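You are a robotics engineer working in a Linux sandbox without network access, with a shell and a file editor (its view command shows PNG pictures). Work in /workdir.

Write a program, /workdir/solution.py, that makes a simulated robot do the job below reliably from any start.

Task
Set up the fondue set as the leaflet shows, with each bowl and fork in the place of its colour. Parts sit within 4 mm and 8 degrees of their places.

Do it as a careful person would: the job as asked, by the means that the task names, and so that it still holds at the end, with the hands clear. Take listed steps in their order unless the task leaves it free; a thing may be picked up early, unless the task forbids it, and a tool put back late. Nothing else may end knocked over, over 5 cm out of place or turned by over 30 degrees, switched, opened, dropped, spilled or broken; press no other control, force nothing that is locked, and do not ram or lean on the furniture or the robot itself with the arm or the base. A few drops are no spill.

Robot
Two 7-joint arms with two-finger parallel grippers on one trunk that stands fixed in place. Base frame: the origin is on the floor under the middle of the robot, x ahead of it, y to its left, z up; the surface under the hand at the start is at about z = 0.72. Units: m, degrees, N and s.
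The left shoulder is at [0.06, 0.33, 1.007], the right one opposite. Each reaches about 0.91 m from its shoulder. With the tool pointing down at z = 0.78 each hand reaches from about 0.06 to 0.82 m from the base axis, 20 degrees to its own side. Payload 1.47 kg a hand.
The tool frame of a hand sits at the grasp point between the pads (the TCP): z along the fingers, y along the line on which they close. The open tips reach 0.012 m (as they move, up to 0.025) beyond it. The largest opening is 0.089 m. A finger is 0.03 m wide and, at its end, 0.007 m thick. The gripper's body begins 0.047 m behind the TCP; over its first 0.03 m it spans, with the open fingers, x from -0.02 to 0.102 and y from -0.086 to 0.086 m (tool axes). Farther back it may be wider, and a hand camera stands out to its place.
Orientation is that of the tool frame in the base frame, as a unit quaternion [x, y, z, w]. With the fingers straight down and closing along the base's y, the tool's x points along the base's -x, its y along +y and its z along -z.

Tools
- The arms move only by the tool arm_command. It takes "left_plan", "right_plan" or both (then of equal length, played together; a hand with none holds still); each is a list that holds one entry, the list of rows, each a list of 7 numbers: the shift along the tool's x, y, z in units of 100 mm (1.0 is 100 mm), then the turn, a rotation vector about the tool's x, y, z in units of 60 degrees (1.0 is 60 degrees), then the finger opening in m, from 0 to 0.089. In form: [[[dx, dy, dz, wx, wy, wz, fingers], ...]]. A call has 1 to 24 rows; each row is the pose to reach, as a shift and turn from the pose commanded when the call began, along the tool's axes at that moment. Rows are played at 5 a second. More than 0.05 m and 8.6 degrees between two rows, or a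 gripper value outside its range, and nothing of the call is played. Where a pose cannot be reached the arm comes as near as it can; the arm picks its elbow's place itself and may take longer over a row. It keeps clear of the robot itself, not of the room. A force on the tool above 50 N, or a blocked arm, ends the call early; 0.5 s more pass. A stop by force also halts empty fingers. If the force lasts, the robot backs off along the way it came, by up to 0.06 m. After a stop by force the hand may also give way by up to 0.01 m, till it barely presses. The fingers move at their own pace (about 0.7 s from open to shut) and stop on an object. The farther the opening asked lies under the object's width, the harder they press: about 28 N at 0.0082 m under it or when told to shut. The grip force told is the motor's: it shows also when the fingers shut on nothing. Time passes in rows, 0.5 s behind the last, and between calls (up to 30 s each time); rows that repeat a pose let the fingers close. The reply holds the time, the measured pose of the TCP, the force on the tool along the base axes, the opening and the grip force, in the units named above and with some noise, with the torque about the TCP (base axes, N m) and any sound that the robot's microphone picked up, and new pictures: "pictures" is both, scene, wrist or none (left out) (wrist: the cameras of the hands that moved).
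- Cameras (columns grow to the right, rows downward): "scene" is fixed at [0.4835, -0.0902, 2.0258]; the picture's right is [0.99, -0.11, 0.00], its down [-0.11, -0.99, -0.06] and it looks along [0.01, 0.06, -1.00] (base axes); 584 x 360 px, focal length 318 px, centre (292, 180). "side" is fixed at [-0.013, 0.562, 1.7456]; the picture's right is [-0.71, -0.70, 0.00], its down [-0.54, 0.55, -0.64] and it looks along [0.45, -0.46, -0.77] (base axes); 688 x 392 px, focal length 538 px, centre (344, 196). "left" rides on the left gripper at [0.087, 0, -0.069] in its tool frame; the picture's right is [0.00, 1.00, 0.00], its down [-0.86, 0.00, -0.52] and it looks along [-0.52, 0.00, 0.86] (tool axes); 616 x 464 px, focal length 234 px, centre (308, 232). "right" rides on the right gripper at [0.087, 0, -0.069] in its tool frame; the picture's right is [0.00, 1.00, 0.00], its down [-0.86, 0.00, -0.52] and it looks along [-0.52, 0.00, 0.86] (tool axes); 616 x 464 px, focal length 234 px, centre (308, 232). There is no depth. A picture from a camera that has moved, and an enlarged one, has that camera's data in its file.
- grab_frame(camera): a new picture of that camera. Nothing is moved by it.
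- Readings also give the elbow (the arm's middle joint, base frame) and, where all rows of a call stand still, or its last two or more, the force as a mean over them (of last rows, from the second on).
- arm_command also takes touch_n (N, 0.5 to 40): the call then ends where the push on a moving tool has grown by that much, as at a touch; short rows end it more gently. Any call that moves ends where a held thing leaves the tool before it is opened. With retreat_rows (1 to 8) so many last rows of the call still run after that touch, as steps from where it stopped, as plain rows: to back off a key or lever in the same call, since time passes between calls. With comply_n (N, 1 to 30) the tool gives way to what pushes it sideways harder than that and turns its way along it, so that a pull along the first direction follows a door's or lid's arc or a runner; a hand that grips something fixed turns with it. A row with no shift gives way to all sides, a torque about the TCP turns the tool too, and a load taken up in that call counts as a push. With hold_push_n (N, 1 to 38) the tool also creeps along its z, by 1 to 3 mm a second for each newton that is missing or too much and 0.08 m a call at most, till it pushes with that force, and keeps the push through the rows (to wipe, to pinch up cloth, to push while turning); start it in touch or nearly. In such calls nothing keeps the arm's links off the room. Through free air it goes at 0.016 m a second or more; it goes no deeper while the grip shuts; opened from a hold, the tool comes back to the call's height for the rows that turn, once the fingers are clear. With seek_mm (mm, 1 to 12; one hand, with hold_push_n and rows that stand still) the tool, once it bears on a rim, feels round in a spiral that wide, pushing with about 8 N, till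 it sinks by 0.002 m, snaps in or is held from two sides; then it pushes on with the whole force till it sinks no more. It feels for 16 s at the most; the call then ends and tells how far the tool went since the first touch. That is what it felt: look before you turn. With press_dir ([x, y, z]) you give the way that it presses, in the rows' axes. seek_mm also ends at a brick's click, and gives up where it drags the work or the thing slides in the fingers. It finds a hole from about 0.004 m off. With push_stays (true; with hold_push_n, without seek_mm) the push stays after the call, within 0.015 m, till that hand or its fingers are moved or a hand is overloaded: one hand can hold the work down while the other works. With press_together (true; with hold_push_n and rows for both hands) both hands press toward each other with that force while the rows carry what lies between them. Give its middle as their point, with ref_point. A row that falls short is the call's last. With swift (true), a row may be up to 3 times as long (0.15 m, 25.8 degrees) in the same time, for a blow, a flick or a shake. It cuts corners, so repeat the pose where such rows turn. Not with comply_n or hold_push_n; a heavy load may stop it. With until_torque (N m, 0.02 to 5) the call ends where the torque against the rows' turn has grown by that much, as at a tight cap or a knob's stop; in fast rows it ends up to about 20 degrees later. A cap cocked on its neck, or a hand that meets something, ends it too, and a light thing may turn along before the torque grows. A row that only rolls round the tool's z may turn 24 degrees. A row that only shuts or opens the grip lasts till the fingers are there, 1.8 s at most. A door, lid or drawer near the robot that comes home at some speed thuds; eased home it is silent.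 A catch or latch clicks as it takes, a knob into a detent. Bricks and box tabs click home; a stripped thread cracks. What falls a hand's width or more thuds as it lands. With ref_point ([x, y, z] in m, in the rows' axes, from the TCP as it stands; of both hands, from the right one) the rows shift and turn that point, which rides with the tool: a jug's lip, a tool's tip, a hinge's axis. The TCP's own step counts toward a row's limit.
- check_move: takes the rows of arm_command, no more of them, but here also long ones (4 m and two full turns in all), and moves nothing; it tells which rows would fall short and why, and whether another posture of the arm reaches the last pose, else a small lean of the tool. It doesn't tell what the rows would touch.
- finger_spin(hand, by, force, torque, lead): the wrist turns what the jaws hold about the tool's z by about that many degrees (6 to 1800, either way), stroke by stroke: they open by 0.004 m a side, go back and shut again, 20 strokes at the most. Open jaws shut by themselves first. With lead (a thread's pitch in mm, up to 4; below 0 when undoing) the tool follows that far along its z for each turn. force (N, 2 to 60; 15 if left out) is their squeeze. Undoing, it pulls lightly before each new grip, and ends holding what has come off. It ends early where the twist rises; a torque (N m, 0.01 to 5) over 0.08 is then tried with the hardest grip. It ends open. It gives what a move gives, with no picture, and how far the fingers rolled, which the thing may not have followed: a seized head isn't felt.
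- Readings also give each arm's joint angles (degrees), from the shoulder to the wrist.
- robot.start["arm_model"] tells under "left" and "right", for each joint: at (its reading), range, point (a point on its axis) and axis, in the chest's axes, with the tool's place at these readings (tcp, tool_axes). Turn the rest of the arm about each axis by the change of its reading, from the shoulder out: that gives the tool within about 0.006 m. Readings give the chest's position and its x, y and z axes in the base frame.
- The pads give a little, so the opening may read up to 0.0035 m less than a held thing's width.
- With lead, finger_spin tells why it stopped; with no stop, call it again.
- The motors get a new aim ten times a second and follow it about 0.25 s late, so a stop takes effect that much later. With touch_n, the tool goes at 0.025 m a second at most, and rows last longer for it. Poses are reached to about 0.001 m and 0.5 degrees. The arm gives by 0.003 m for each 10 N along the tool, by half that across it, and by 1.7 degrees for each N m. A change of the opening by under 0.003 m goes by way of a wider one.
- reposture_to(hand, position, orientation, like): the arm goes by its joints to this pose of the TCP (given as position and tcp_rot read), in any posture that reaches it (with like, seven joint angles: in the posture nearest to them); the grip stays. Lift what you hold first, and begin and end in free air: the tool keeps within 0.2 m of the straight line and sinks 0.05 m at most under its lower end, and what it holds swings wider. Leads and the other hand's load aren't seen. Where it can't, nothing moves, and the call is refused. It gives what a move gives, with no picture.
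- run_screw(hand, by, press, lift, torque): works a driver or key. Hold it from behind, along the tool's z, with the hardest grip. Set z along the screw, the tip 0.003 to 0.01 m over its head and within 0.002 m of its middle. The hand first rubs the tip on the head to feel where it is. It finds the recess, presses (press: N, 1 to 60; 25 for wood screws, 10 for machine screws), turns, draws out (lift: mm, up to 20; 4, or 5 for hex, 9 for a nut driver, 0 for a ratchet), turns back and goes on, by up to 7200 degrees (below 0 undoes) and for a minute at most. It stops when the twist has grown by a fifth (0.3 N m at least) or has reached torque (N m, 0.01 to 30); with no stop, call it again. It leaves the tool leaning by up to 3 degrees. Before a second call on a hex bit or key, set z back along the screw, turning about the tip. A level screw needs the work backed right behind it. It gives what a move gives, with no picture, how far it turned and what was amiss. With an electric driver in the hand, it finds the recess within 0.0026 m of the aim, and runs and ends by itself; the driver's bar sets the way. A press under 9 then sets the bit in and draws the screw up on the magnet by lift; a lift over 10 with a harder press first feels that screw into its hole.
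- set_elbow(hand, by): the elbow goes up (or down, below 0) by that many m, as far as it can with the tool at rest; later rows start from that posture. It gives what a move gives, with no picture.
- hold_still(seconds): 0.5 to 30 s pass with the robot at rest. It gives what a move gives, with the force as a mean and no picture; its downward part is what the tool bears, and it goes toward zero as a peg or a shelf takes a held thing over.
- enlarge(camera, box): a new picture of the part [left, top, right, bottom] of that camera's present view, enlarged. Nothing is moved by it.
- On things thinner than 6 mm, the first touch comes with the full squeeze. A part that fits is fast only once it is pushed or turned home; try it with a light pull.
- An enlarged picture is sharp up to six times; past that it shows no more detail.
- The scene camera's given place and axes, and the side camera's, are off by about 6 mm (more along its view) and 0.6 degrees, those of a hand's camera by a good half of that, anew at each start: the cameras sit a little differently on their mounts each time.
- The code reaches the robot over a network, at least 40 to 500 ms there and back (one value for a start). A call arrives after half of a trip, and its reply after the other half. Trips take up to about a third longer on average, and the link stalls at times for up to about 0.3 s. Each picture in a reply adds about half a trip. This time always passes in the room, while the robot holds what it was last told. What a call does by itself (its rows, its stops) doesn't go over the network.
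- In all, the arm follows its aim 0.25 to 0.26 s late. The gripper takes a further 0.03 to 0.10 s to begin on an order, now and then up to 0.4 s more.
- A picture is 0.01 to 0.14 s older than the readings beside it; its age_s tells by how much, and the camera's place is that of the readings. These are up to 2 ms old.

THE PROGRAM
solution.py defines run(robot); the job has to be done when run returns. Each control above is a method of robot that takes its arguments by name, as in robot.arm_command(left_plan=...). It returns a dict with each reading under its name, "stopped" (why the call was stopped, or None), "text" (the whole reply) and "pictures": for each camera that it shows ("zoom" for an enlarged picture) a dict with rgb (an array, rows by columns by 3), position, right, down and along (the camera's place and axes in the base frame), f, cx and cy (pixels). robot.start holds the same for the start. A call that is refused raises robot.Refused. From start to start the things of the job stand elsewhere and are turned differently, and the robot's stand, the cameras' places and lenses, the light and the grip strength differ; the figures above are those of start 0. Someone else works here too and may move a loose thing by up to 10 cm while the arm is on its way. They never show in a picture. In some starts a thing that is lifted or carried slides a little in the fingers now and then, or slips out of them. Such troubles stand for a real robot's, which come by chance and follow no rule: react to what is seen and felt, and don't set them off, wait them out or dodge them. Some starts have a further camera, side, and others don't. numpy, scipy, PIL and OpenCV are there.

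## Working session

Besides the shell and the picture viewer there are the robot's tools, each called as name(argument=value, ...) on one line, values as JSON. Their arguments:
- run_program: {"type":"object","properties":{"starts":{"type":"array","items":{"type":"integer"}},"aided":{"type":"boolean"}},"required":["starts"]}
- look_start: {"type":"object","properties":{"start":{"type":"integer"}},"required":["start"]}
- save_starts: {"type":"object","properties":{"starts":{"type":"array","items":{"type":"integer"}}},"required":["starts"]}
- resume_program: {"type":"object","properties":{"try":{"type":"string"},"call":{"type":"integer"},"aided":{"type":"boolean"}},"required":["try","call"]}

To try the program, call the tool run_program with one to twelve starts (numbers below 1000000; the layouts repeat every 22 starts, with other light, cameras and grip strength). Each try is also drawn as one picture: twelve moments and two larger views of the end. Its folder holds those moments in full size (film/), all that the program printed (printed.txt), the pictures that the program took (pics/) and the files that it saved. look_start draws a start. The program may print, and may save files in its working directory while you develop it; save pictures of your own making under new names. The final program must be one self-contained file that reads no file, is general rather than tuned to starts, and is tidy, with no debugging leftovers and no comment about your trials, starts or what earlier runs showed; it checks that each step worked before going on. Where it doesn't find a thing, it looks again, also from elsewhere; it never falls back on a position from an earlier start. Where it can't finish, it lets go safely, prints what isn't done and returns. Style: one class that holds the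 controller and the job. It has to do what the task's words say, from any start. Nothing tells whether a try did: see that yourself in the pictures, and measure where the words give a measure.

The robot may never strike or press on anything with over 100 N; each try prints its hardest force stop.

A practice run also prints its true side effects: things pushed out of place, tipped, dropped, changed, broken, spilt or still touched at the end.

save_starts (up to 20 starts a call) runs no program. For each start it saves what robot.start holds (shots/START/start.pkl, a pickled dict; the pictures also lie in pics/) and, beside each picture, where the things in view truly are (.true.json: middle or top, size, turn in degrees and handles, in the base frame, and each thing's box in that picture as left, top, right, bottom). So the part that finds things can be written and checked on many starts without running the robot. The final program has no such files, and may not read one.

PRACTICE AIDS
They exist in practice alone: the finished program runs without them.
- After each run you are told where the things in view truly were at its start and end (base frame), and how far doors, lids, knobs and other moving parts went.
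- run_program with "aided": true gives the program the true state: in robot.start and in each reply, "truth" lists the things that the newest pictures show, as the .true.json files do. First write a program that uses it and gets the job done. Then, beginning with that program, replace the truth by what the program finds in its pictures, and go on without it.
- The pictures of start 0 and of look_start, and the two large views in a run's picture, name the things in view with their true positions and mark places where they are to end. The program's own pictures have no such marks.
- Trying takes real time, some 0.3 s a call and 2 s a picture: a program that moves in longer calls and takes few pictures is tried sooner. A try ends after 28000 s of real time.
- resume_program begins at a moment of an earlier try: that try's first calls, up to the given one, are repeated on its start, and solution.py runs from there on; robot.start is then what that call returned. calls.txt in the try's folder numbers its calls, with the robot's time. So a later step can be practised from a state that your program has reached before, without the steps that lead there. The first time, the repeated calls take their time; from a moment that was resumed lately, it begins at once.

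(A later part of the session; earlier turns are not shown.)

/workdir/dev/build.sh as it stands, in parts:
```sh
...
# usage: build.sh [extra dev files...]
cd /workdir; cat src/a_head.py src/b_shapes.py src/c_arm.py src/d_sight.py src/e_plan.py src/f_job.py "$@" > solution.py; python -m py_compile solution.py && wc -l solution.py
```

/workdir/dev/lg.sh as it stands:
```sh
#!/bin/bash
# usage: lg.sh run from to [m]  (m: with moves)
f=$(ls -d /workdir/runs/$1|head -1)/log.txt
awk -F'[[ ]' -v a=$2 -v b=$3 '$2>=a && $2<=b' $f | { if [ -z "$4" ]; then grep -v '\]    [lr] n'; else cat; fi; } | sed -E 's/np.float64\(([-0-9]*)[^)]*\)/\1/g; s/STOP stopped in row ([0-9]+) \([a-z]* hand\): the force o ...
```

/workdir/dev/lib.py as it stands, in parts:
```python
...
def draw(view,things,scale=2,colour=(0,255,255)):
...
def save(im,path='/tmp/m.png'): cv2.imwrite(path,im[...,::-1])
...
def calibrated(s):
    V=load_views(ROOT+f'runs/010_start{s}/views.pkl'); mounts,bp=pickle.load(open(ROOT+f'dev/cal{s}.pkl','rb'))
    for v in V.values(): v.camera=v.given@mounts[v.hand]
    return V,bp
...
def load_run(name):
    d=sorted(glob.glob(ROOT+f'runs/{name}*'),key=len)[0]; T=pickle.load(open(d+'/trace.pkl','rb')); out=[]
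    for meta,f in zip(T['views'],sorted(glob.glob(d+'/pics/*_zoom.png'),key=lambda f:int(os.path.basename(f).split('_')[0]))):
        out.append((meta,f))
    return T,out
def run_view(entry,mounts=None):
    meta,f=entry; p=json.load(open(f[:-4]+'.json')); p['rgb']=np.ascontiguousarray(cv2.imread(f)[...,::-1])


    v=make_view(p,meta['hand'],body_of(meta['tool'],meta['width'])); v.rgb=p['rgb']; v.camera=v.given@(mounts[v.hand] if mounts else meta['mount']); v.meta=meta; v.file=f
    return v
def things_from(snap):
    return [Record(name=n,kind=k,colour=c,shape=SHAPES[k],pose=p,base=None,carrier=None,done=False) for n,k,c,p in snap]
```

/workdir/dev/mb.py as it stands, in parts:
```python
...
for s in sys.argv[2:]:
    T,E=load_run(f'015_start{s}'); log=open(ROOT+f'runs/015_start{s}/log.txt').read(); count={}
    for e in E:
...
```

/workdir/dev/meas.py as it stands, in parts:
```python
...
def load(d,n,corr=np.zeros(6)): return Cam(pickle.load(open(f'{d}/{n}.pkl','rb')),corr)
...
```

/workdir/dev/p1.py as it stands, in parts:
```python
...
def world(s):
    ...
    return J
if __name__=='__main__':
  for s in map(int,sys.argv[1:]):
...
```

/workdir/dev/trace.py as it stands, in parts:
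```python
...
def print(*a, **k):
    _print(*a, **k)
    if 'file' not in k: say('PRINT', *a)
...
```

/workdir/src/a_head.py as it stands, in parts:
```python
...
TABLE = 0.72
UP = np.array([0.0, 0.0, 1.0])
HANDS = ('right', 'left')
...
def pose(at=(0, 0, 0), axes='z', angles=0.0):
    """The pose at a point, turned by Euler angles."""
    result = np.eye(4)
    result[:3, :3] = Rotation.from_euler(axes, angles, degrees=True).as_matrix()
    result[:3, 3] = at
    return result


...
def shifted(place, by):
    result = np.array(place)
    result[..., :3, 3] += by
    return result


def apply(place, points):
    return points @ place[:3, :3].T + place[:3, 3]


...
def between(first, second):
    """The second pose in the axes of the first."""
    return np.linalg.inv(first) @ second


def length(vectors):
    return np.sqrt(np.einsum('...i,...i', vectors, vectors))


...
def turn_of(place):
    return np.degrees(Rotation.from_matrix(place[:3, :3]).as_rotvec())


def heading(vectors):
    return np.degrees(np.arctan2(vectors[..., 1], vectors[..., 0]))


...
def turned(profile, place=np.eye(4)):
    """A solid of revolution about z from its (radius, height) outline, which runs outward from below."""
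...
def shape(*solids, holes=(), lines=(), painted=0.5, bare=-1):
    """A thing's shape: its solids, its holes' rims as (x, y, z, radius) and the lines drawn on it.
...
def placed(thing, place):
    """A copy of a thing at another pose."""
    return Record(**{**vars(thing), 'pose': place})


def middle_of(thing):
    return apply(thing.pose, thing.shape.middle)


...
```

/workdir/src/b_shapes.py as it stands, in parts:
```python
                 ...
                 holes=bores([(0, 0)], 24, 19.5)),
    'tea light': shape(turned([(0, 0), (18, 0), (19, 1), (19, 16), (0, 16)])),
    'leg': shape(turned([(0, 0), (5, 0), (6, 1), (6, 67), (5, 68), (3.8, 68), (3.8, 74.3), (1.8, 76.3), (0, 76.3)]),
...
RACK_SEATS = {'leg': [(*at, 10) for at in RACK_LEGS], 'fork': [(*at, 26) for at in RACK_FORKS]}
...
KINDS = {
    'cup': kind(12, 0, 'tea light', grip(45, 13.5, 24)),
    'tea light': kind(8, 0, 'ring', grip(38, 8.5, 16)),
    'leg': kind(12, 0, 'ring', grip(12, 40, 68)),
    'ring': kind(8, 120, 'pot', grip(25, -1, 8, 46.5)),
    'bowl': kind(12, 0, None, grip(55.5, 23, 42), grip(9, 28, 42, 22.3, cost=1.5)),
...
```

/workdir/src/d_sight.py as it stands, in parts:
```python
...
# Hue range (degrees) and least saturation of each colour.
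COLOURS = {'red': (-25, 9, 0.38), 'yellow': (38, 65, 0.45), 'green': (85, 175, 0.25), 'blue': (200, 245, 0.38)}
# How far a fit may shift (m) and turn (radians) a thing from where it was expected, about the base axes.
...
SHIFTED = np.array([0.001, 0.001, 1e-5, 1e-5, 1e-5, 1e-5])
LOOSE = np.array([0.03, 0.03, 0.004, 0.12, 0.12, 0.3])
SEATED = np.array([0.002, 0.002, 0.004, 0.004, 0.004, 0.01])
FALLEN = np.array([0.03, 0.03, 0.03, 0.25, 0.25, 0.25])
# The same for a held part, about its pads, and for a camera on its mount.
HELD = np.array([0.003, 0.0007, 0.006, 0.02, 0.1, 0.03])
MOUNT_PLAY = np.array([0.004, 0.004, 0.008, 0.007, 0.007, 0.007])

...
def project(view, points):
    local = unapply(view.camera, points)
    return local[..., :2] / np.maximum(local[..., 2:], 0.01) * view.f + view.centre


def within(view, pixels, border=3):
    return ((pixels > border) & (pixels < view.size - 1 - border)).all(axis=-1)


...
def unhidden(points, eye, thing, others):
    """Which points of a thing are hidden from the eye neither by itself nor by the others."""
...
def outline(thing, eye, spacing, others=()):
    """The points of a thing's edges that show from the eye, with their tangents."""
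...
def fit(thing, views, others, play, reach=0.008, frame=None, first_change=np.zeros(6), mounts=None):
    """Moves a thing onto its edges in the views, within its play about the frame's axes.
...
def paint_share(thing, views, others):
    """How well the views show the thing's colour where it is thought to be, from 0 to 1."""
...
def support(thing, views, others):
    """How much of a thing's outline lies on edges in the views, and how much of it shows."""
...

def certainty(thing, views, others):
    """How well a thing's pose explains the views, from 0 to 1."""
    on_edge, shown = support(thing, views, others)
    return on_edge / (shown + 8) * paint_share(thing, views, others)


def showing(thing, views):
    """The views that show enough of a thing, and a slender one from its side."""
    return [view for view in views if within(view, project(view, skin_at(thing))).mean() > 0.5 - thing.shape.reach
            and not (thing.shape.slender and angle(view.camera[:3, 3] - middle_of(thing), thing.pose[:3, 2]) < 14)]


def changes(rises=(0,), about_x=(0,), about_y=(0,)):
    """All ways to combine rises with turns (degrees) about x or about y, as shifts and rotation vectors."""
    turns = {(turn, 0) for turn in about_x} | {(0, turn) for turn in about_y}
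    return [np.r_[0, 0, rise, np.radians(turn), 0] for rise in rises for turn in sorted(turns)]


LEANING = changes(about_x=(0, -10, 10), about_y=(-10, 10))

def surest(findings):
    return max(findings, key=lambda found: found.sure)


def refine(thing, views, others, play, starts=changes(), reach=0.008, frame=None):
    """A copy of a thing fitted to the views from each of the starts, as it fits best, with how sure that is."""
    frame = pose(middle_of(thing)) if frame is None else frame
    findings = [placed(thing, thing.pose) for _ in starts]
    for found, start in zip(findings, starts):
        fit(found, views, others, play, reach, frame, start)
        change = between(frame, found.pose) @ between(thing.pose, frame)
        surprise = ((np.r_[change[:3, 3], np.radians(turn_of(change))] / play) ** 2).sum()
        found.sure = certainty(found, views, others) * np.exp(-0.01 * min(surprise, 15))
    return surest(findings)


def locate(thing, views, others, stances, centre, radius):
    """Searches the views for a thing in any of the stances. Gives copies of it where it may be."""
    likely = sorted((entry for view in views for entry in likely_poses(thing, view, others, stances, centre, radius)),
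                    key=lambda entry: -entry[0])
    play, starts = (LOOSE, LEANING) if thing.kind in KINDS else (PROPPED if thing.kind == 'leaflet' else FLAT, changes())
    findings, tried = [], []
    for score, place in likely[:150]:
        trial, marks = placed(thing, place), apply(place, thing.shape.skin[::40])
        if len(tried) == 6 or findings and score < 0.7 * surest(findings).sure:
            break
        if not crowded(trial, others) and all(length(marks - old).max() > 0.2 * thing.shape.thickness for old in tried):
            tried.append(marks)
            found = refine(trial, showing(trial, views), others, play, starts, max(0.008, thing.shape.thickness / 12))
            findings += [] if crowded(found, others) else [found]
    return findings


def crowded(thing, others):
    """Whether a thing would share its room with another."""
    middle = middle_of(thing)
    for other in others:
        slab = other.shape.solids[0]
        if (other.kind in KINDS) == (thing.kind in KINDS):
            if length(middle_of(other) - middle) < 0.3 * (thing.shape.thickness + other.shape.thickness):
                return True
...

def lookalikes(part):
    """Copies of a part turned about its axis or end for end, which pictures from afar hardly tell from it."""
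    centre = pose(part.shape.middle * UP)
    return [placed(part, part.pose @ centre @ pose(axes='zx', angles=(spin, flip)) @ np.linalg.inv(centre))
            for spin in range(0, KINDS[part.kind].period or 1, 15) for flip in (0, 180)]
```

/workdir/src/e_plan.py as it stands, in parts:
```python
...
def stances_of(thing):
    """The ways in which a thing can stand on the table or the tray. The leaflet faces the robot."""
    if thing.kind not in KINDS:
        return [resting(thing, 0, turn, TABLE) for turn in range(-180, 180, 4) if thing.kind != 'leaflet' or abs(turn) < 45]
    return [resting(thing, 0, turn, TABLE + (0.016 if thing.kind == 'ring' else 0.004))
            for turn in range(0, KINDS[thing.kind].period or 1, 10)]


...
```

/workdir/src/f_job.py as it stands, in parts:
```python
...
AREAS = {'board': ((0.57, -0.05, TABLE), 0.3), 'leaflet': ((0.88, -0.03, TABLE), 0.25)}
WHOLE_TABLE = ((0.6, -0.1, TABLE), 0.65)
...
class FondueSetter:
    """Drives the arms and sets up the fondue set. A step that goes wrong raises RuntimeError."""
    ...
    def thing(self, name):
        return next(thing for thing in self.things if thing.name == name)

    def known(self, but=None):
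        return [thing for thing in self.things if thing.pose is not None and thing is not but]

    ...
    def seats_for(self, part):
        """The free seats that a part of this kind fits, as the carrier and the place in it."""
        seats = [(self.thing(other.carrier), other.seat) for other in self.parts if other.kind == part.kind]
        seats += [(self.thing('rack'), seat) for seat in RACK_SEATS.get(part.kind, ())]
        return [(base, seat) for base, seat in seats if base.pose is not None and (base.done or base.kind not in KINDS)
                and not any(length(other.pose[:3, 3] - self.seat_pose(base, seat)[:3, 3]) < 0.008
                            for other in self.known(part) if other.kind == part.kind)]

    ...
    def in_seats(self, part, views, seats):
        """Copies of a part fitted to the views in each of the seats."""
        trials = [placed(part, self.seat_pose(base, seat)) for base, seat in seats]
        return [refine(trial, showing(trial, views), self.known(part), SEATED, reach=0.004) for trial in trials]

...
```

View /tmp/m.png

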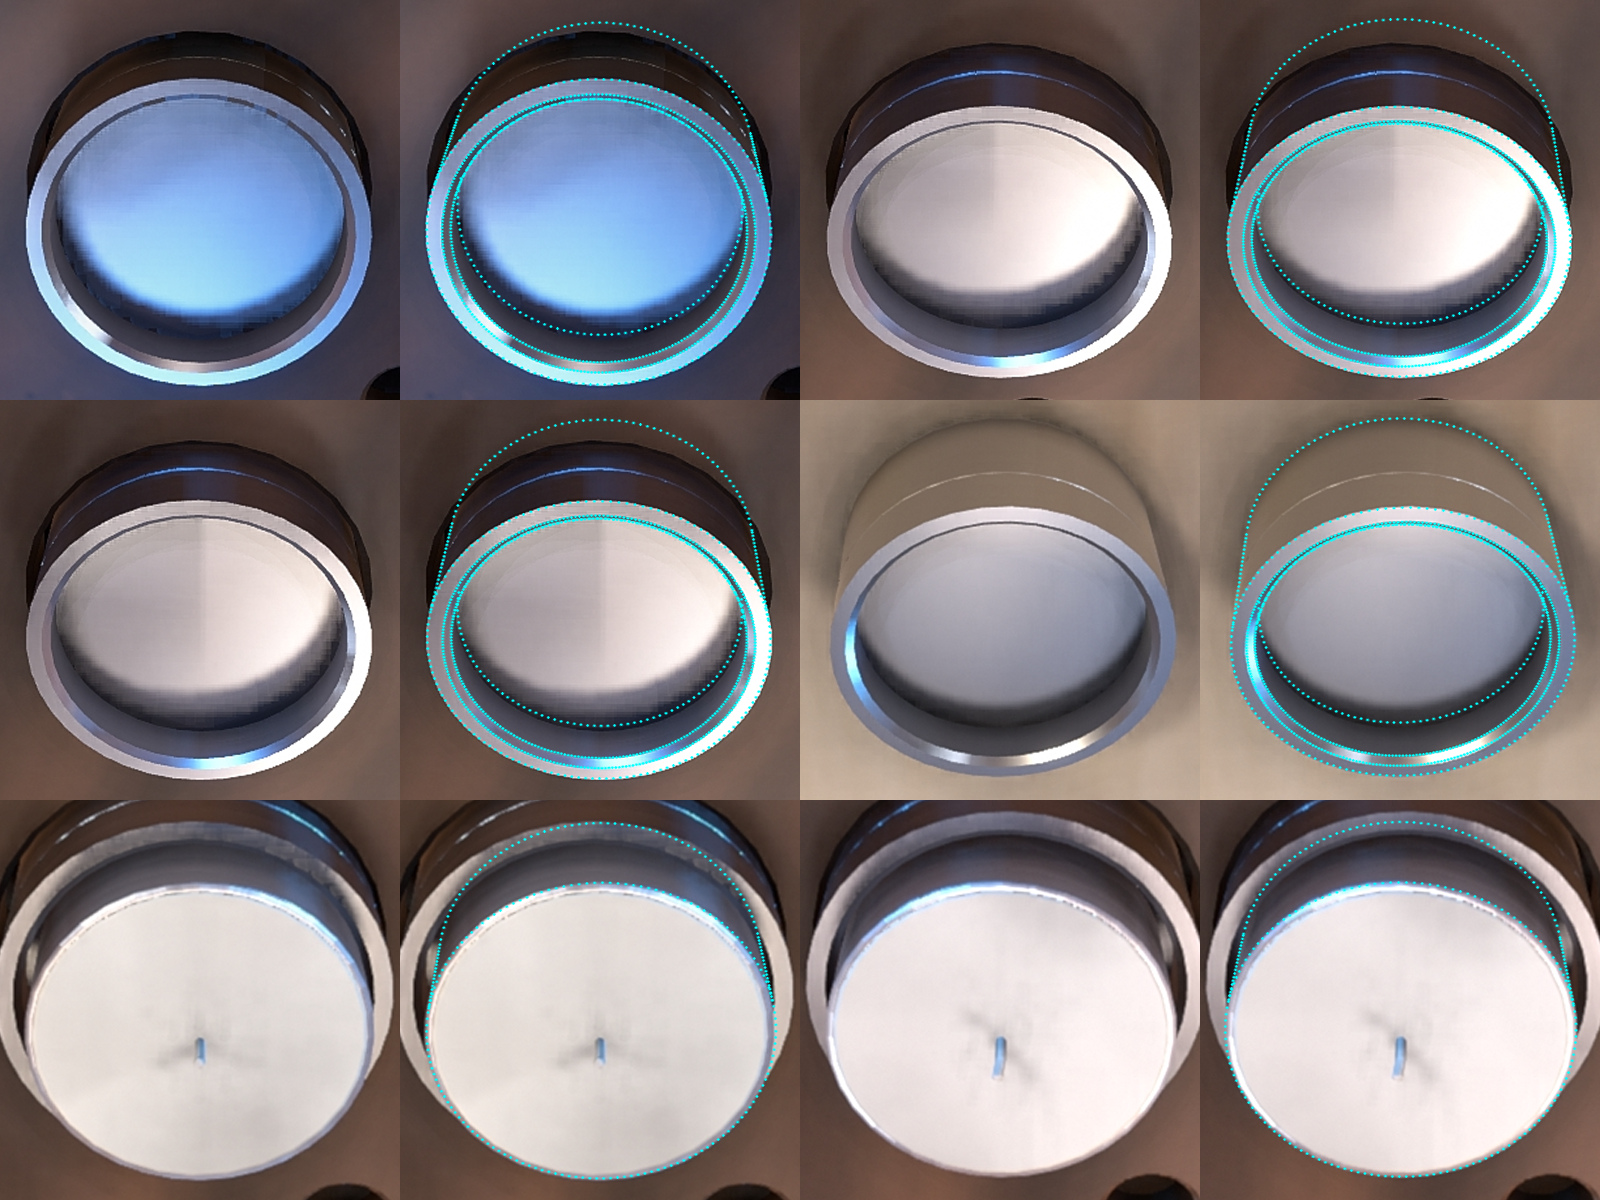

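```bash
cd /workdir; python - <<'EOF'
p='src/b_shapes.py'; s=open(p).read()
s=s.replace("shape(turned([(0, 0), (18, 0), (19, 1), (19, 16), (0, 16)])),","shape(turned([(0, 0), (18, 0), (19, 1), (19, 15), (18, 16), (0, 16)]), holes=[(0, 0, 16, 18)]),")
open(p,'w').write(s)
EOF
cat dev/sv.py dev/sv2.py; ls runs/014_start11 runs/010_start3; python - <<'EOF'
import json
print({k:v for k,v in json.load(open('/workdir/shots/16/pics/'+sorted(__import__('os').listdir('/workdir/shots/16/pics'))[-1])).items() if k!='things'})
import glob
for f in glob.glob('/workdir/shots/16/pics/*scene*true.json'):
    for t in json.load(open(f))['things']: print(t['name'],t['centre'],t['size'])
EOF
```

```text
# offline survey on the recorded views of run 010
src=open('/workdir/dev/p1.py').read(); exec(src[:src.index("if __name__")])
for s in map(int,sys.argv[1:]):
    V,bp=calibrated(s); W=world(s); J=FondueSetter(W.robot); t0=time.process_time(); views=[V[k] for k in ('r_near','r_far','r_leaf','r_mid','l_near','l_far') if k in V]; out=[]
    for t in [J.board,J.thing('leaflet'),J.thing('rack'),*sorted(J.parts,key=lambda t:-t.shape.reach),J.thing('tray')]: J.spot_standing(t,views,*AREAS.get(t.kind,WHOLE_TABLE))
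    for t in J.things:
        e=None if t.pose is None else min(length(middle_of(t)-middle_of(w)) for w in W.things if w.name==t.name and w.pose is not None)
        if e is None or e>0.004: out.append(f"{t.name}:{'MISSING' if e is None else (round(e*1000),middle_of(t).round(2).tolist()) if e>0.03 else round(e*1000)}")
    print(s,f'{time.process_time()-t0:.0f}s',*out,flush=True)
# furniture only, with pictures
src=open('/workdir/dev/p1.py').read(); exec(src[:src.index("if __name__")])
ims=[]
for s in map(int,sys.argv[2:]):
    V,bp=calibrated(s); W=world(s); J=FondueSetter(W.robot); views=[V[k] for k in ('r_near','r_far','r_leaf','r_mid','l_near','l_far') if k in V]; out=[]
    J.board.pose=W.board.pose
    for n in sys.argv[1].split(','):
        t=J.thing(n); t0=time.process_time(); F=locate(t,views,J.known(),stances_of(t),np.array((0.6,-0.1,TABLE)),0.65)
        w=W.thing(n); w2=refine(w,showing(w,views),J.known(),FLAT)
        out.append(f"{n} {time.process_time()-t0:.0f}s true {w2.sure:.2f} found "+' '.join(f"{f.sure:.2f}@{length(middle_of(f)-middle_of(w))*1000:.0f}" for f in F))
        if F: t.pose=surest(F).pose
    if n=='leaflet': out.append(f'{t.pose[:3,3].round(3)} {heading(t.pose[:3,0]):.0f}')
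    print(s,*out,sep=' | ',flush=True)
    k={'leaflet':'r_leaf','rack':'l_near','tray':'r_far'}[n]; ims.append(draw(V[k],J.known(),1))
while len(ims)%3: ims.append(0*ims[0])
save(np.vstack([np.hstack(ims[i:i+3]) for i in range(0,len(ims),3)]),f'/tmp/{n}.png')
runs/010_start3:
calls.txt
film.png
printed.txt
solution.py
views.pkl

runs/014_start11:
film.png
log.txt
printed.txt
solution.py
trace.pkl
{'time_s': 0.0}
fondue board [0.676, -0.132, 0.779] [0.3, 0.21, 0.118]
stand leg [0.515, 0.095, 0.768] [0.012, 0.012, 0.076]
stand leg [0.57, 0.095, 0.768] [0.012, 0.012, 0.076]
stand leg [0.625, 0.095, 0.768] [0.012, 0.012, 0.076]
candle cup [0.496, -0.144, 0.732] [0.045, 0.045, 0.024]
tea light [0.413, -0.381, 0.728] [0.038, 0.038, 0.016]
pot ring [0.692, -0.384, 0.744] [0.118, 0.118, 0.008]
fondue pot [0.55, -0.483, 0.758] [0.11, 0.173, 0.06]
fondue lid [0.753, -0.578, 0.75] [0.112, 0.112, 0.042]
red dip bowl [0.492, 0.309, 0.741] [0.054, 0.054, 0.042]
red fondue fork [0.74, 0.145, 0.824] [0.013, 0.013, 0.156]
yellow dip bowl [0.851, 0.264, 0.741] [0.054, 0.054, 0.042]
yellow fondue fork [0.74, 0.245, 0.824] [0.013, 0.013, 0.156]
green dip bowl [0.648, 0.251, 0.749] [0.054, 0.054, 0.042]
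green fondue fork [0.74, 0.095, 0.824] [0.013, 0.013, 0.156]
blue dip bowl [0.408, 0.149, 0.741] [0.054, 0.054, 0.042]
```

```bash
cd /workdir; cat dev/p1.py | head -32; cat > dev/cs.py <<'EOF'
# colour statistics of the coloured parts and of the wood in the survey views
src=open('/workdir/dev/p1.py').read(); exec(src[:src.index("if __name__")])
def survey_views(name):
    r,s=name.split('_start'); s=int(s)
    if r=='010': return list(calibrated(s)[0].values()),s
    T,E=load_run(name); return [run_view(e,T['mounts']) for e in E[:15]],s
if __name__=='__main__':
  for name in [f'010_start{s}' for s in range(11)]+[f'015_start{s}' for s in (0,1,3,4,8,13,16,19)]:
    V,s=survey_views(name); W=world(s%22); row=f'{name:12}'
    for hand in HANDS:
        H={}
        for v in V:
            if v.hand!=hand: continue
            hsv=cv2.cvtColor(cv2.GaussianBlur(np.float32(v.rgb),(0,0),1),cv2.COLOR_RGB2HSV); eye=v.camera[:3,3]
            for t in W.known():
                if t.kind=='bowl' or t.kind in('rack','tray','board'):
                    P=apply(t.pose,t.shape.coat); 
                    if t.kind!='bowl': P=P[(np.abs(P[:,2]-TABLE-2*t.shape.solids[0].half[2])<0.001)]
                    P=P[unhidden(P,eye,t,[v.body]+W.known(t))]; u=project(v,P); u=np.round(u[within(v,u)]).astype(int)
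                    H.setdefault(t.colour or 'wood',[]).extend(hsv[u[:,1],u[:,0],:2])
        if hand=='left':
          for c in ('red','yellow','green','blue','wood'):
            a=np.array(H.get(c,[[0,0]])).reshape(-1,2); a=a if len(a) else np.zeros((1,2)); h=(a[:,0]+60)%360-60
            row+=f" {c[0]} {np.percentile(h,25):.0f},{np.median(h):.0f},{np.percentile(h,75):.0f} s{np.median(a[:,1]):.2f}|"
    print(row,flush=True)
EOF
export OMP_NUM_THREADS=1 OPENBLAS_NUM_THREADS=1; python dev/cs.py
```

```text
# offline planning over the true layouts
exec(open('/workdir/dev/lib.py').read())
NAMES={'cup':'candle cup','tea light':'tea light','ring':'pot ring','pot':'fondue pot','lid':'fondue lid'}
def world(s):
    R=Record(start=pickle.load(open(ROOT+f'shots/{s}/start.pkl','rb')),Refused=KeyError)
    J=FondueSetter(R); T=truth(s); get=lambda n:[t for t in T if t['name']==n]
    b=get('fondue board')[0]; J.thing('board').pose=pose((*b['centre'][:2],TABLE),'z',b['yaw'])@pose((0,-0.02,0))
    f=[t for t in T if 'fork' in t['name'] and t['name'][0] in 'yrg'][0]; k={'y':3,'r':1,'g':0}[f['name'][0]]
    rack=J.thing('rack'); rack.pose=pose((*f['centre'][:2],TABLE),'z',f['yaw']+90)@pose((-0.12,-RACK_FORKS[k][1]*MM,0))
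    r=get('pot ring')[0]; J.thing('tray').pose=pose((*r['centre'][:2],TABLE),'z',r['yaw']+90)@pose((-0.0715,-0.062,0))
    L=pickle.load(open(ROOT+'dev/leaflets.pkl','rb'))[s%22]; J.thing('leaflet').pose=pose((L[0,3]+(TABLE-L[2,3])*0.3,L[1,3],TABLE),'z',heading(L[:3,0]))
    legs=iter(RACK_SEATS['leg'])
    for p in J.parts:
        if p.kind=='leg': p.pose=J.seat_pose(rack,next(legs)); p.base=rack
        elif p.kind=='fork': p.pose=J.seat_pose(rack,RACK_SEATS['fork'][('green','red','blue','yellow').index(p.colour)]); p.base=rack
        else:
            t=get(NAMES.get(p.kind,f'{p.colour} dip bowl'))
            if not t: print('  no truth for',p.name); p.done=True; continue
            t=t[0]; p.pose=pose(t['centre'],'z',t['yaw'])@pose(-p.shape.middle)
            if p.pose[2,3]<TABLE: p.pose[2,3]=TABLE
    return J
if __name__=='__main__':
  for s in map(int,sys.argv[1:]):
    J=world(s); out=[]; t0=time.time(); here={h:PARKING[h] for h in HANDS}
    for p in J.parts:
        for k in range(3):
            if p.done: break
            try: m=J.plan(p)
            except RuntimeError as e: out.append(f'{p.name}:FAIL'); p.pose=J.seat_pose(J.thing(p.carrier),p.seat); p.done=True; break
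            sh=J.shoulders[m.hand]; hov=J.above(p,m.grasp); flag=''
            if clear_path(sh,here[m.hand],hov,m.grasp.width+ROOM,np.zeros((0,3)),J.known(),0.03) is None: flag+='!go'
            d=KINDS[p.kind].depth; c=apply(np.linalg.inv(m.grasp.place),p.shape.skin); A=shifted(p.pose@m.grasp.place,UP*(HOVER+(d if p.base else 0.01))); B=shifted(m.goal.pose@m.grasp.place,UP*(m.goal.depth+HOVER))
010_start0   r -2,1,7 s0.49| y 31,36,40 s0.53| g 70,110,130 s0.23| b 224,230,241 s0.36| w 4,12,21 s0.26|
010_start1   r 0,1,6 s0.62| y 39,43,45 s0.71| g 108,126,134 s0.43| b 222,232,239 s0.31| w 13,17,22 s0.28|
010_start2   r 1,2,9 s0.74| y 35,38,40 s0.67| g 48,94,115 s0.29| b 220,225,231 s0.46| w 15,19,22 s0.34|
010_start3   r 1,3,6 s0.75| y 37,40,42 s0.59| g 87,121,130 s0.44| b 221,223,233 s0.53| w 12,19,26 s0.34|
010_start4   r 1,2,4 s0.62| y 40,43,44 s0.62| g 72,123,129 s0.42| b 222,223,228 s0.61| w 14,20,29 s0.34|
010_start5   r -1,1,7 s0.65| y 42,45,47 s0.65| g 68,131,151 s0.16| b 222,224,231 s0.63| w 5,15,28 s0.19|
010_start6   r 1,3,10 s0.65| y 40,42,44 s0.69| g 80,118,126 s0.43| b 222,230,238 s0.35| w 14,19,23 s0.28|
010_start7   r 3,5,10 s0.55| y 43,44,45 s0.80| g 59,121,126 s0.38| b 222,229,245 s0.23| w 11,17,24 s0.27|
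010_start8   r 2,3,7 s0.68| y 37,42,46 s0.49| g 109,123,130 s0.40| b 221,223,232 s0.46| w 15,18,26 s0.31|
010_start9   r 2,6,12 s0.48| y 42,43,45 s0.70| g 86,122,129 s0.40| b 220,227,239 s0.46| w 11,17,24 s0.26|
010_start10  r 1,7,16 s0.53| y 42,44,46 s0.63| g 92,122,132 s0.31| b 221,224,233 s0.56| w 16,20,23 s0.27|
015_start0   r -2,1,7 s0.50| y 33,36,41 s0.60| g 85,118,138 s0.27| b 223,227,237 s0.50| w 5,15,25 s0.27|
015_start1   r 0,2,9 s0.65| y 39,42,44 s0.63| g 86,119,133 s0.36| b 225,231,240 s0.42| w 12,17,26 s0.28|
015_start3   r 3,7,15 s0.59| y 39,41,44 s0.62| g 89,119,129 s0.42| b 221,224,235 s0.45| w 12,19,26 s0.33|
015_start4   r 1,2,9 s0.60| y 42,44,46 s0.63| g 80,123,132 s0.40| b 221,224,233 s0.46| w 10,19,28 s0.30|
015_start8   r 2,3,10 s0.54| y 38,43,45 s0.57| g 80,112,126 s0.29| b 221,225,233 s0.38| w 14,19,27 s0.32|
015_start13  r 2,5,14 s0.70| y 34,38,42 s0.60| g 78,114,125 s0.32| b 222,228,239 s0.39| w 9,16,23 s0.34|
015_start16  r 3,6,12 s0.63| y 32,35,37 s0.77| g 56,98,116 s0.44| b 14,226,238 s0.32| w 8,17,23 s0.41|
015_start19  r 0,3,7 s0.65| y 37,40,42 s0.70| g 66,103,127 s0.28| b 223,227,240 s0.48| w 5,14,24 s0.28|
```

```bash
cd /workdir; W=130 dev/lg.sh 015_start16 0 90 | head -50; W=130 dev/lg.sh 015_start16 160 420 | grep -v "board OK" | head -40
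```

```text
1 reposture_to None
2 reposture_to None
17 board OK 0.61 moved [.678 -.132 0.779] tilt 0.0 | err [2.1 -0.4 0.] t 0
33 leaflet OK 0.78 moved [.943 -0.049 .856] tilt 1.2
33 rack OK 0.59 moved [.624 .170 0.776] tilt 0.0
39 pot OK 0.72 moved [.567 -0.539 .759] tilt 1.4 | err [17.8 -56. 1.5] t 0
39 blue fork OK 0.48 moved [.739 0.195 .824] tilt 0.2
39 seat blue fork rack False
39 green fork OK 0.66 moved [.739 .095 .824] tilt 0.1 | err [-0.5 0.1 0.6] t 0
39 seat green fork rack False
39 yellow fork FAILED 0.28 moved [.739 .244 .824] tilt 0.2 | err [-0.8 -0.1 0.8] t 0
39 spot_standing yellow fork False
39 red fork OK 0.77 moved [.739 0.145 .824] tilt 0.2 | err [-0.7 0. 0.6] t 0
39 seat red fork rack False
39 ring OK 0.78 moved [.691 -0.385 .744] tilt 0.6 | err [-0.3 -1. 0.2] t 0
39 lid OK 0.64 moved [.752 -.579 .748] tilt 13.4 | err [-0.6 -1.7 -1.3] t 11
39 leg OK 0.81 moved [.624 0.095 .768] tilt 0.0 | err [-0.4 0. 0.8] t 0
39 seat leg rack False
39 leg OK 0.78 moved [.569 0.095 0.769] tilt 0.0 | err [-0.3 0. 1.] t 0
39 seat leg rack False
39 leg OK 0.78 moved [.514 .095 .769] tilt 0.0 | err [-0.3 0.2 1.1] t 0
39 seat leg rack False
39 blue bowl OK 0.67 moved [.407 .148 .741] tilt 0.2 | err [-0.6 -0.3 0.3] t 0
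39 green bowl OK 0.73 moved [.647 .250 .749] tilt 0.3 | err [-0.4 -0.2 0.2] t 0
39 yellow bowl FAILED 0.27 moved [.636 -.730 .746] tilt 12.2 | err [-214.3 -994.3 5.4] t 0
39 spot_standing yellow bowl False
39 red bowl OK 0.68 moved [.491 0.309 .741] tilt 0.1 | err [-0.3 -0. 0.2] t 0
39 cup OK 0.59 moved [.495 -.144 .730] tilt 3.8 | err [-0.8 -0.5 -1.7] t 0
39 tea light OK 0.84 moved [.412 -.380 .728] tilt 6.7 | err [-0.1 0.8 0.2] t 0
39 tray FAILED 0.35 moved [.659 .478 0.73] tilt 0.0
39 spot_standing tray False
42 tray OK 0.74 moved [0.625 -.452 0.73] tilt 0.0
44 spot_anyhow yellow bowl False
51 yellow bowl OK 0.45 moved [.629 -0.726 .726] tilt 87.4 | err [-221.2 -990. -14.2] t 0
51 spot_anyhow yellow bowl True
53 spot_anyhow yellow fork False
55 spot_anyhow yellow fork False
57 spot_anyhow yellow fork False
59 spot_anyhow yellow fork False
62 spot_anyhow yellow fork False
64 spot_anyhow yellow fork False
72 yellow fork FAILED 0.33 moved [.739 .246 .824] tilt 0.4 | err [-0.6 1.2 0.3] t 0
72 spot_anyhow yellow fork False
76 spot_anyhow yellow fork False
78 spot_anyhow yellow fork False
80 spot_anyhow yellow fork False
82 spot_anyhow yellow fork False
85 spot_anyhow yellow fork False
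87 spot_anyhow yellow fork False
89 spot_anyhow yellow fork False
161 ring OK 0.78 moved [-0.5 0. 0.2] [.691 -.384 .744] tilt 0.1 | err [-0.8 -0.9 0.4] t 0
167 ring OK 0.82 moved [-0.5 0.1 -0.4] [.694 -.131 .832] tilt 0.2 | err [-0.4 -0.6 -0.1] t 0
169 set_in True left 0.1
172 ring OK 0.78 moved [-0.4 -0.2 0.] [.695 -.131 0.804] tilt 0.1 | err [-0.1 -0.4 0.] t 0
172 seat ring board True
172 DONE ring
172 PLAN blue bowl right lean 20 width 56 cost 0.35 to ('board', (112, -42, 12), 320)
175 blue bowl OK 0.83 moved [0.5 -0. 0.4] [.407 .148 .741] tilt 0.7 | err [-0.1 -0.3 0.7] t 0
182 blue bowl OK 0.72 moved [-0.1 0.3 -0.1] [.730 -.016 .787] tilt 0.2 | err [0.6 -0.2 0.5] t 1
184 set_in True left 0.8
187 blue bowl OK 0.84 moved [-0.3 -0.3 0.4] [.729 -0.016 .753] tilt 0.6 | err [0.4 0. 0.7] t 0
187 seat blue bowl board True
187 DONE blue bowl
187 PLAN green bowl left lean -10 width 56 cost 0.64 to ('board', (112, 42, 12), 290)
190 green bowl OK 0.72 moved [0.6 0.8 0.] [.648 .251 .749] tilt 0.2 | err [0.2 0.5 0.2] t 0
197 green bowl OK 0.69 moved [-0.4 -0.5 -1.2] [.644 -.023 .789] tilt 0.5 | err [-0.3 -1.1 -0.4] t 0
200 set_in True left -1.0
203 green bowl OK 0.81 moved [-0.5 2.3 0.2] [.644 -.020 .753] tilt 0.8 | err [-0.3 0.9 0.4] t 0
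203 seat green bowl board True
203 DONE green bowl
203 PLAN yellow bowl right lean 90 width 56 cost 2.53 to [0.39 0.159 0.748]
207 yellow bowl FAILED 0.31 moved [-6.4 -0.5 -6.8] [.623 -.726 .719] tilt 100.9 | err [-227.6 -990.5 -21.1] t 0
207 PRINT Setback: the yellow bowl is not where it was.
214 yellow bowl FAILED 0.29 moved [.633 -.750 .721] tilt 83.4 | err [-217.2 -1014.6 -19.5] t 0
214 spot_anyhow yellow bowl False
221 yellow bowl FAILED 0.34 moved [.631 -.731 .723] tilt 81.7 | err [-219.2 -995.9 -17.9] t 0
221 spot_anyhow yellow bowl False
229 yellow bowl OK 0.52 moved [.631 -0.732 0.726] tilt 82.5 | err [-219.3 -996. -15.] t 0
229 spot_anyhow yellow bowl True
229 PRINT Setback: no hand can bring the yellow bowl to its place.
229 PRINT Stopped: the yellow bowl could not be set in its place.
230 PRINT Not done: yellow bowl, red bowl, blue fork, green fork, yellow fork, red fork, pot, lid.
230 real 1035ss
```

```bash
cd /workdir; cat > /tmp/o.py <<'EOF'
exec(open('/workdir/dev/lib.py').read())
T,E=load_run('015_start16'); th=things_from([e for e in E if e[0]['call']>=42][0][0]['before']); ims=[]
for e in E[:7]+E[13:15]:
    v=run_view(e,T['mounts']); im=draw(v,[t for t in th if t.kind in('pot','leaflet','lid')],1); cv2.putText(im,str(e[0]['call']),(5,24),0,0.8,(255,255,0),2); ims.append(im)
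save(cv2.resize(np.vstack([np.hstack(ims[i:i+3]) for i in (0,3,6)]),None,fx=0.85,fy=0.85,interpolation=cv2.INTER_AREA))
EOF
export OMP_NUM_THREADS=1 OPENBLAS_NUM_THREADS=1; python /tmp/o.py
```

```text
(no output)
```

View /tmp/m.png

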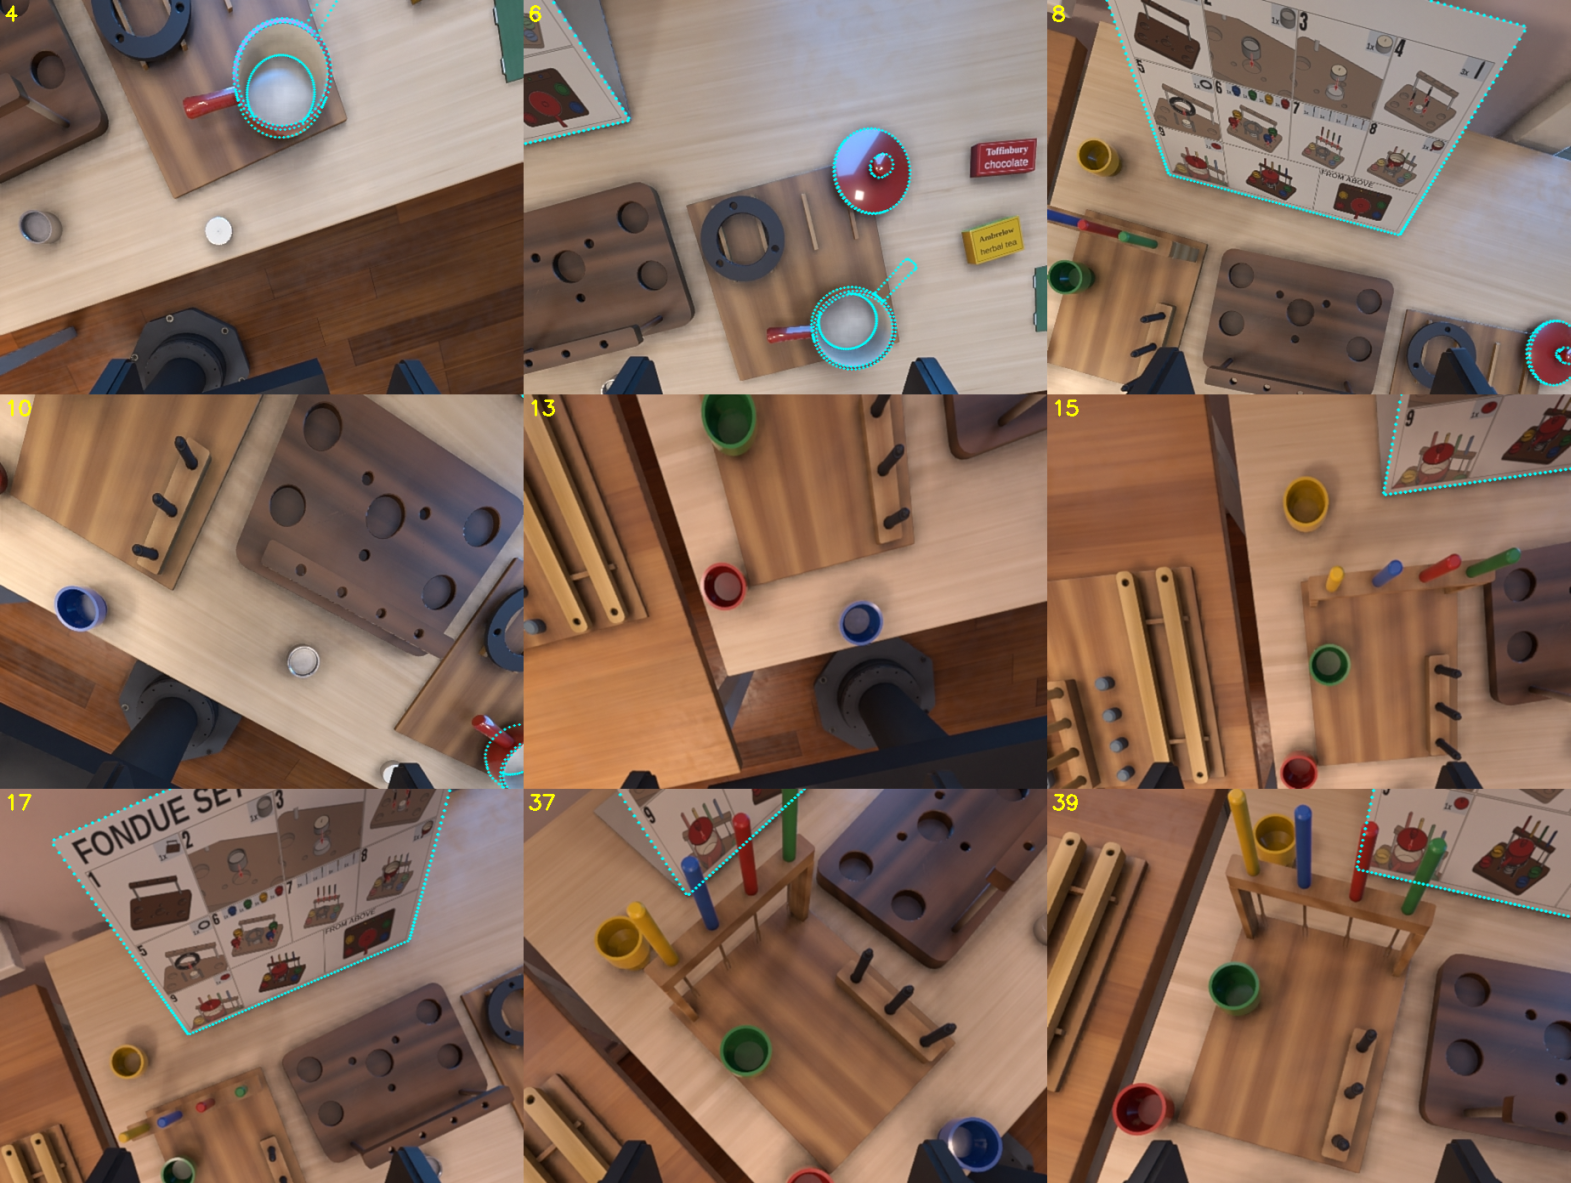

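```bash
cd /workdir; cp -r src /tmp/src_v2; python - <<'EOF'
p='src/d_sight.py'; s=open(p).read()
s=s.replace("COLOURS = {'red': (-25, 9, 0.38), 'yellow': (38, 65, 0.45), 'green': (85, 175, 0.25), 'blue': (200, 245, 0.38)}",
            "COLOURS = {'red': (-25, 10, 0.38), 'yellow': (30, 65, 0.45), 'green': (75, 175, 0.2), 'blue': (200, 250, 0.33)}")
s=s.replace('''LOOSE = np.array''','''UPRIGHT = np.array([0.03, 0.03, 0.004, 0.003, 0.003, 0.3])
LOOSE = np.array''')
s=s.replace('''# The same for a held part, about its pads, and for a camera on its mount.
HELD = np.array([0.003, 0.0007, 0.006, 0.02, 0.1, 0.03])
''','''# The same for a held part about its pads (fast, slid, or slid and twisted), and for a camera on its mount.
FAST = np.array([0.0012, 0.0007, 0.0015, 0.01, 0.008, 0.02])
SLID = FAST * [1, 1, 4, 1, 1, 1]
TWISTED = np.array([0.003, 0.0007, 0.006, 0.02, 0.1, 0.03])
''')
a=s.index('def certainty('); b=s.index('def showing(')
s=s[:a]+s[b:]
a=s.index('def surest('); b=s.index('def locate(')
s=s[:a]+'''def surest(findings):
    return max(findings, key=lambda found: found.sure)


def fittest(findings):
    return max(findings, key=lambda found: found.evidence)


def plainest(*findings):
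    """The first of the findings, unless a later and less likely one explains the views clearly better."""
    return findings[np.argmax([(found.evidence - 2 * rank) / (1 + 0.1 * rank) for rank, found in enumerate(findings)])]


def refine(thing, views, others, play, starts=changes(), reach=0.008, frame=None):
    """A copy of a thing fitted to the views from each of the starts, as it fits best.

    It is sure by the share of its outline that lies on edges, and its evidence is the amount of that outline."""
    frame = pose(middle_of(thing)) if frame is None else frame
    findings = [placed(thing, thing.pose) for _ in starts]
    for found, start in zip(findings, starts):
        fit(found, views, others, play, reach, frame, start)
        change = between(frame, found.pose) @ between(thing.pose, frame)
        surprise = ((np.r_[change[:3, 3], np.radians(turn_of(change))] / play) ** 2).sum()
        belief = paint_share(found, views, others) * np.exp(-0.01 * min(surprise, 15))
        on_edge, shown = support(found, views, others)
        found.sure, found.evidence = belief * on_edge / (shown + 8), belief * on_edge - 0.3 * shown
    return fittest(findings)


def settle(part, views, others):
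    """A copy of a part at rest fitted to close views of it. It is upright unless it clearly leans."""
    if part.base and part.shape.slender:
        return plainest(*(refine(part, views, others, SEATED, changes([rise]), 0.005) for rise in (0, 0.011)))
    level = pose(axes='z', angles=heading(part.pose[:3, 0]))
    level = placed(part, shifted(level, middle_of(part) - apply(level, part.shape.middle)))
    found = plainest(refine(level, views, others, UPRIGHT), refine(part, views, others, LOOSE, LEANING))
    return found if part.shape.slender else best_turned(found, views, others, [0])


def best_turned(found, views, others, flips):
    """A found part turned about its axis, and by the flips end for end, as it fits best."""
    centre = pose(found.shape.middle * UP)
    turns = list(itertools.product(range(0, KINDS[found.kind].period or 1, 15), flips))[1:]
    trials = [placed(found, found.pose @ centre @ pose(axes='zx', angles=turn) @ np.linalg.inv(centre)) for turn in turns]
    return fittest([found] + [refine(trial, views, others, TURNED, frame=found.pose @ centre) for trial in trials])


'''+s[b:]
s=s.replace('''FALLEN = np''','''TURNED = np.array([0.001, 0.001, 0.001, 0.003, 0.003, 0.3])
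FALLEN = np''')
a=s.index('\n\ndef lookalikes(')
s=s[:a]
open(p,'w').write(s)
EOF
cat > dev/sv3.py <<'EOF'
# offline survey (first pass) on recorded views: sure of the best finding, and of the best wrong one
src=open('/workdir/dev/cs.py').read(); exec(src[:src.index("if __name__=='__main__':\n  for name")])
for name in sys.argv[1:]:
    V,s=survey_views(name); W=world(s%22); J=FondueSetter(W.robot); t0=time.process_time(); out=[]
    views=V[:7]+V[13:15] if name[:3]!='010' else [v for v in V if v.name in ('r_near','r_far','r_leaf','r_mid','l_near','l_far')]
    for t in [J.board,J.thing('leaflet'),J.thing('rack'),*sorted(J.parts,key=lambda t:-t.shape.reach),J.thing('tray')]:
        if t.kind in RACK_SEATS: F=J.in_seats(t,views,[seat for seat in J.seats_for(t) if seat[0].kind=='rack'])
        else: c,r=AREAS.get(t.kind,WHOLE_TABLE); F=locate(t,views,J.known(),stances_of(t),np.array(c),r)
        err=lambda f:min(length(middle_of(f)-middle_of(w)) for w in W.things if w.name==t.name and w.pose is not None)
        if not F: out.append(f'{t.name}:NONE'); continue
        b=surest(F)
        if t.kind in('pot','ring'): b=best_turned(b,showing(b,views),J.known(),[0])
        wrong=max([f.sure for f in F if err(f)>0.07],default=0); e=err(b)
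        if b.sure>0.42 and e<0.02: t.pose=b.pose
        else: t.pose=W.thing(t.name).pose
        if b.sure<0.6 or e>0.005 or wrong>0.35: out.append(f"{t.name}:{b.sure:.2f}"+(f"@{e*1000:.0f}" if e>0.005 else '')+(f"(w{wrong:.2f})" if wrong>0.35 else ''))
    print(name[:3],s,f'{time.process_time()-t0:.0f}s',*out,sep=' | ',flush=True)
EOF
export OMP_NUM_THREADS=1 OPENBLAS_NUM_THREADS=1; (python dev/sv3.py 015_start{0,1,3,4} 010_start{2,5} > /tmp/a.txt 2>&1 & python dev/sv3.py 015_start{8,13,16,19} 010_start{7,9} > /tmp/b.txt 2>&1; wait); cat /tmp/a.txt /tmp/b.txt | cut -c1-250
```

```text
Still running in the background as job /tmp/bash_jobs.1000/3af2979140de (pid 2652).
```

```bash
cd /workdir; cat runs/01[1-5]_start*/log.txt | grep -o "STOP.*" | sed -E 's/[-0-9.]+/N/g; s/\[N.*//; s/(left|right)/H/' | cut -c1-220 | sort | uniq -c | sort -rn | head; grep -h "reposture_to\|REFUSED" runs/015_start*/log.txt | awk -F'[[ ]' '$2>2' | wc -l; cat /tmp/a.txt /tmp/b.txt | cut -c1-250
```

```text
    133 STOP stopped in row N (H hand): the force on the tool changed by as much as was asked; the commanded pose now lies on the row's line, as far along as the tool got 
     17 STOP stopped in row N (H hand): the arm was blocked (hand on something outside); the commanded pose is now the measured one 
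     13 STOP stopped in row N (H hand): it sank and bears again, or is held from two sides; the commanded pose is now the measured one 
     10 STOP None
      5 STOP stopped in row N (H hand): the held thing left the tool; the commanded pose is now the measured one 
      4 STOP stopped in row N (H hand): it sank and bears again, or is held from two sides; the commanded pose is now the measured one
      3 STOP stopped in row N (H hand): the force on the tool passed its limit at N N (the readings are from after the stop); the commanded pose is now the measured one 
      2 STOP stopped in row N (H hand): the force on the tool changed by as much as was asked; the commanded pose now lies on the row's line, as far along as the tool got
      1 STOP stopped in row N (H hand): the held thing left the tool; the commanded pose is now the measured one heard=thud 
42
015 | 0 | 138s | leaflet:0.72(w0.46) | yellow fork:0.56 | red fork:0.58 | cup:0.69@8(w0.53)
015 | 1 | 136s | leaflet:0.41@114(w0.41) | cup:0.63(w0.50) | tray:0.39@927(w0.39)
015 | 3 | 117s | leaflet:0.68@15 | cup:0.69@5(w0.53)
015 | 4 | 131s | leaflet:0.67@29(w0.55) | cup:0.69(w0.52) | tea light:0.84(w0.52) | tray:0.39@941(w0.39)
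015 | 8 | 134s | leaflet:0.69(w0.58) | rack:0.65(w0.36) | lid:0.55@15 | cup:0.62(w0.60) | tray:0.37@874(w0.37)
015 | 13 | 125s | leaflet:0.67@10(w0.45) | rack:0.64(w0.38) | cup:0.58(w0.52) | tray:0.37@919(w0.37)
015 | 16 | 122s | leaflet:0.79@18 | blue fork:0.53 | yellow fork:0.60 | cup:0.60@5(w0.57) | tray:0.36@931(w0.36)
015 | 19 | 126s | leaflet:0.58@21 | yellow fork:0.59 | green bowl:0.43 | cup:0.72(w0.59)
010 | 7 | 75s | leaflet:0.61@6 | blue fork:0.12 | yellow fork:0.00@99 | cup:0.63(w0.54) | tea light:0.90@6
```

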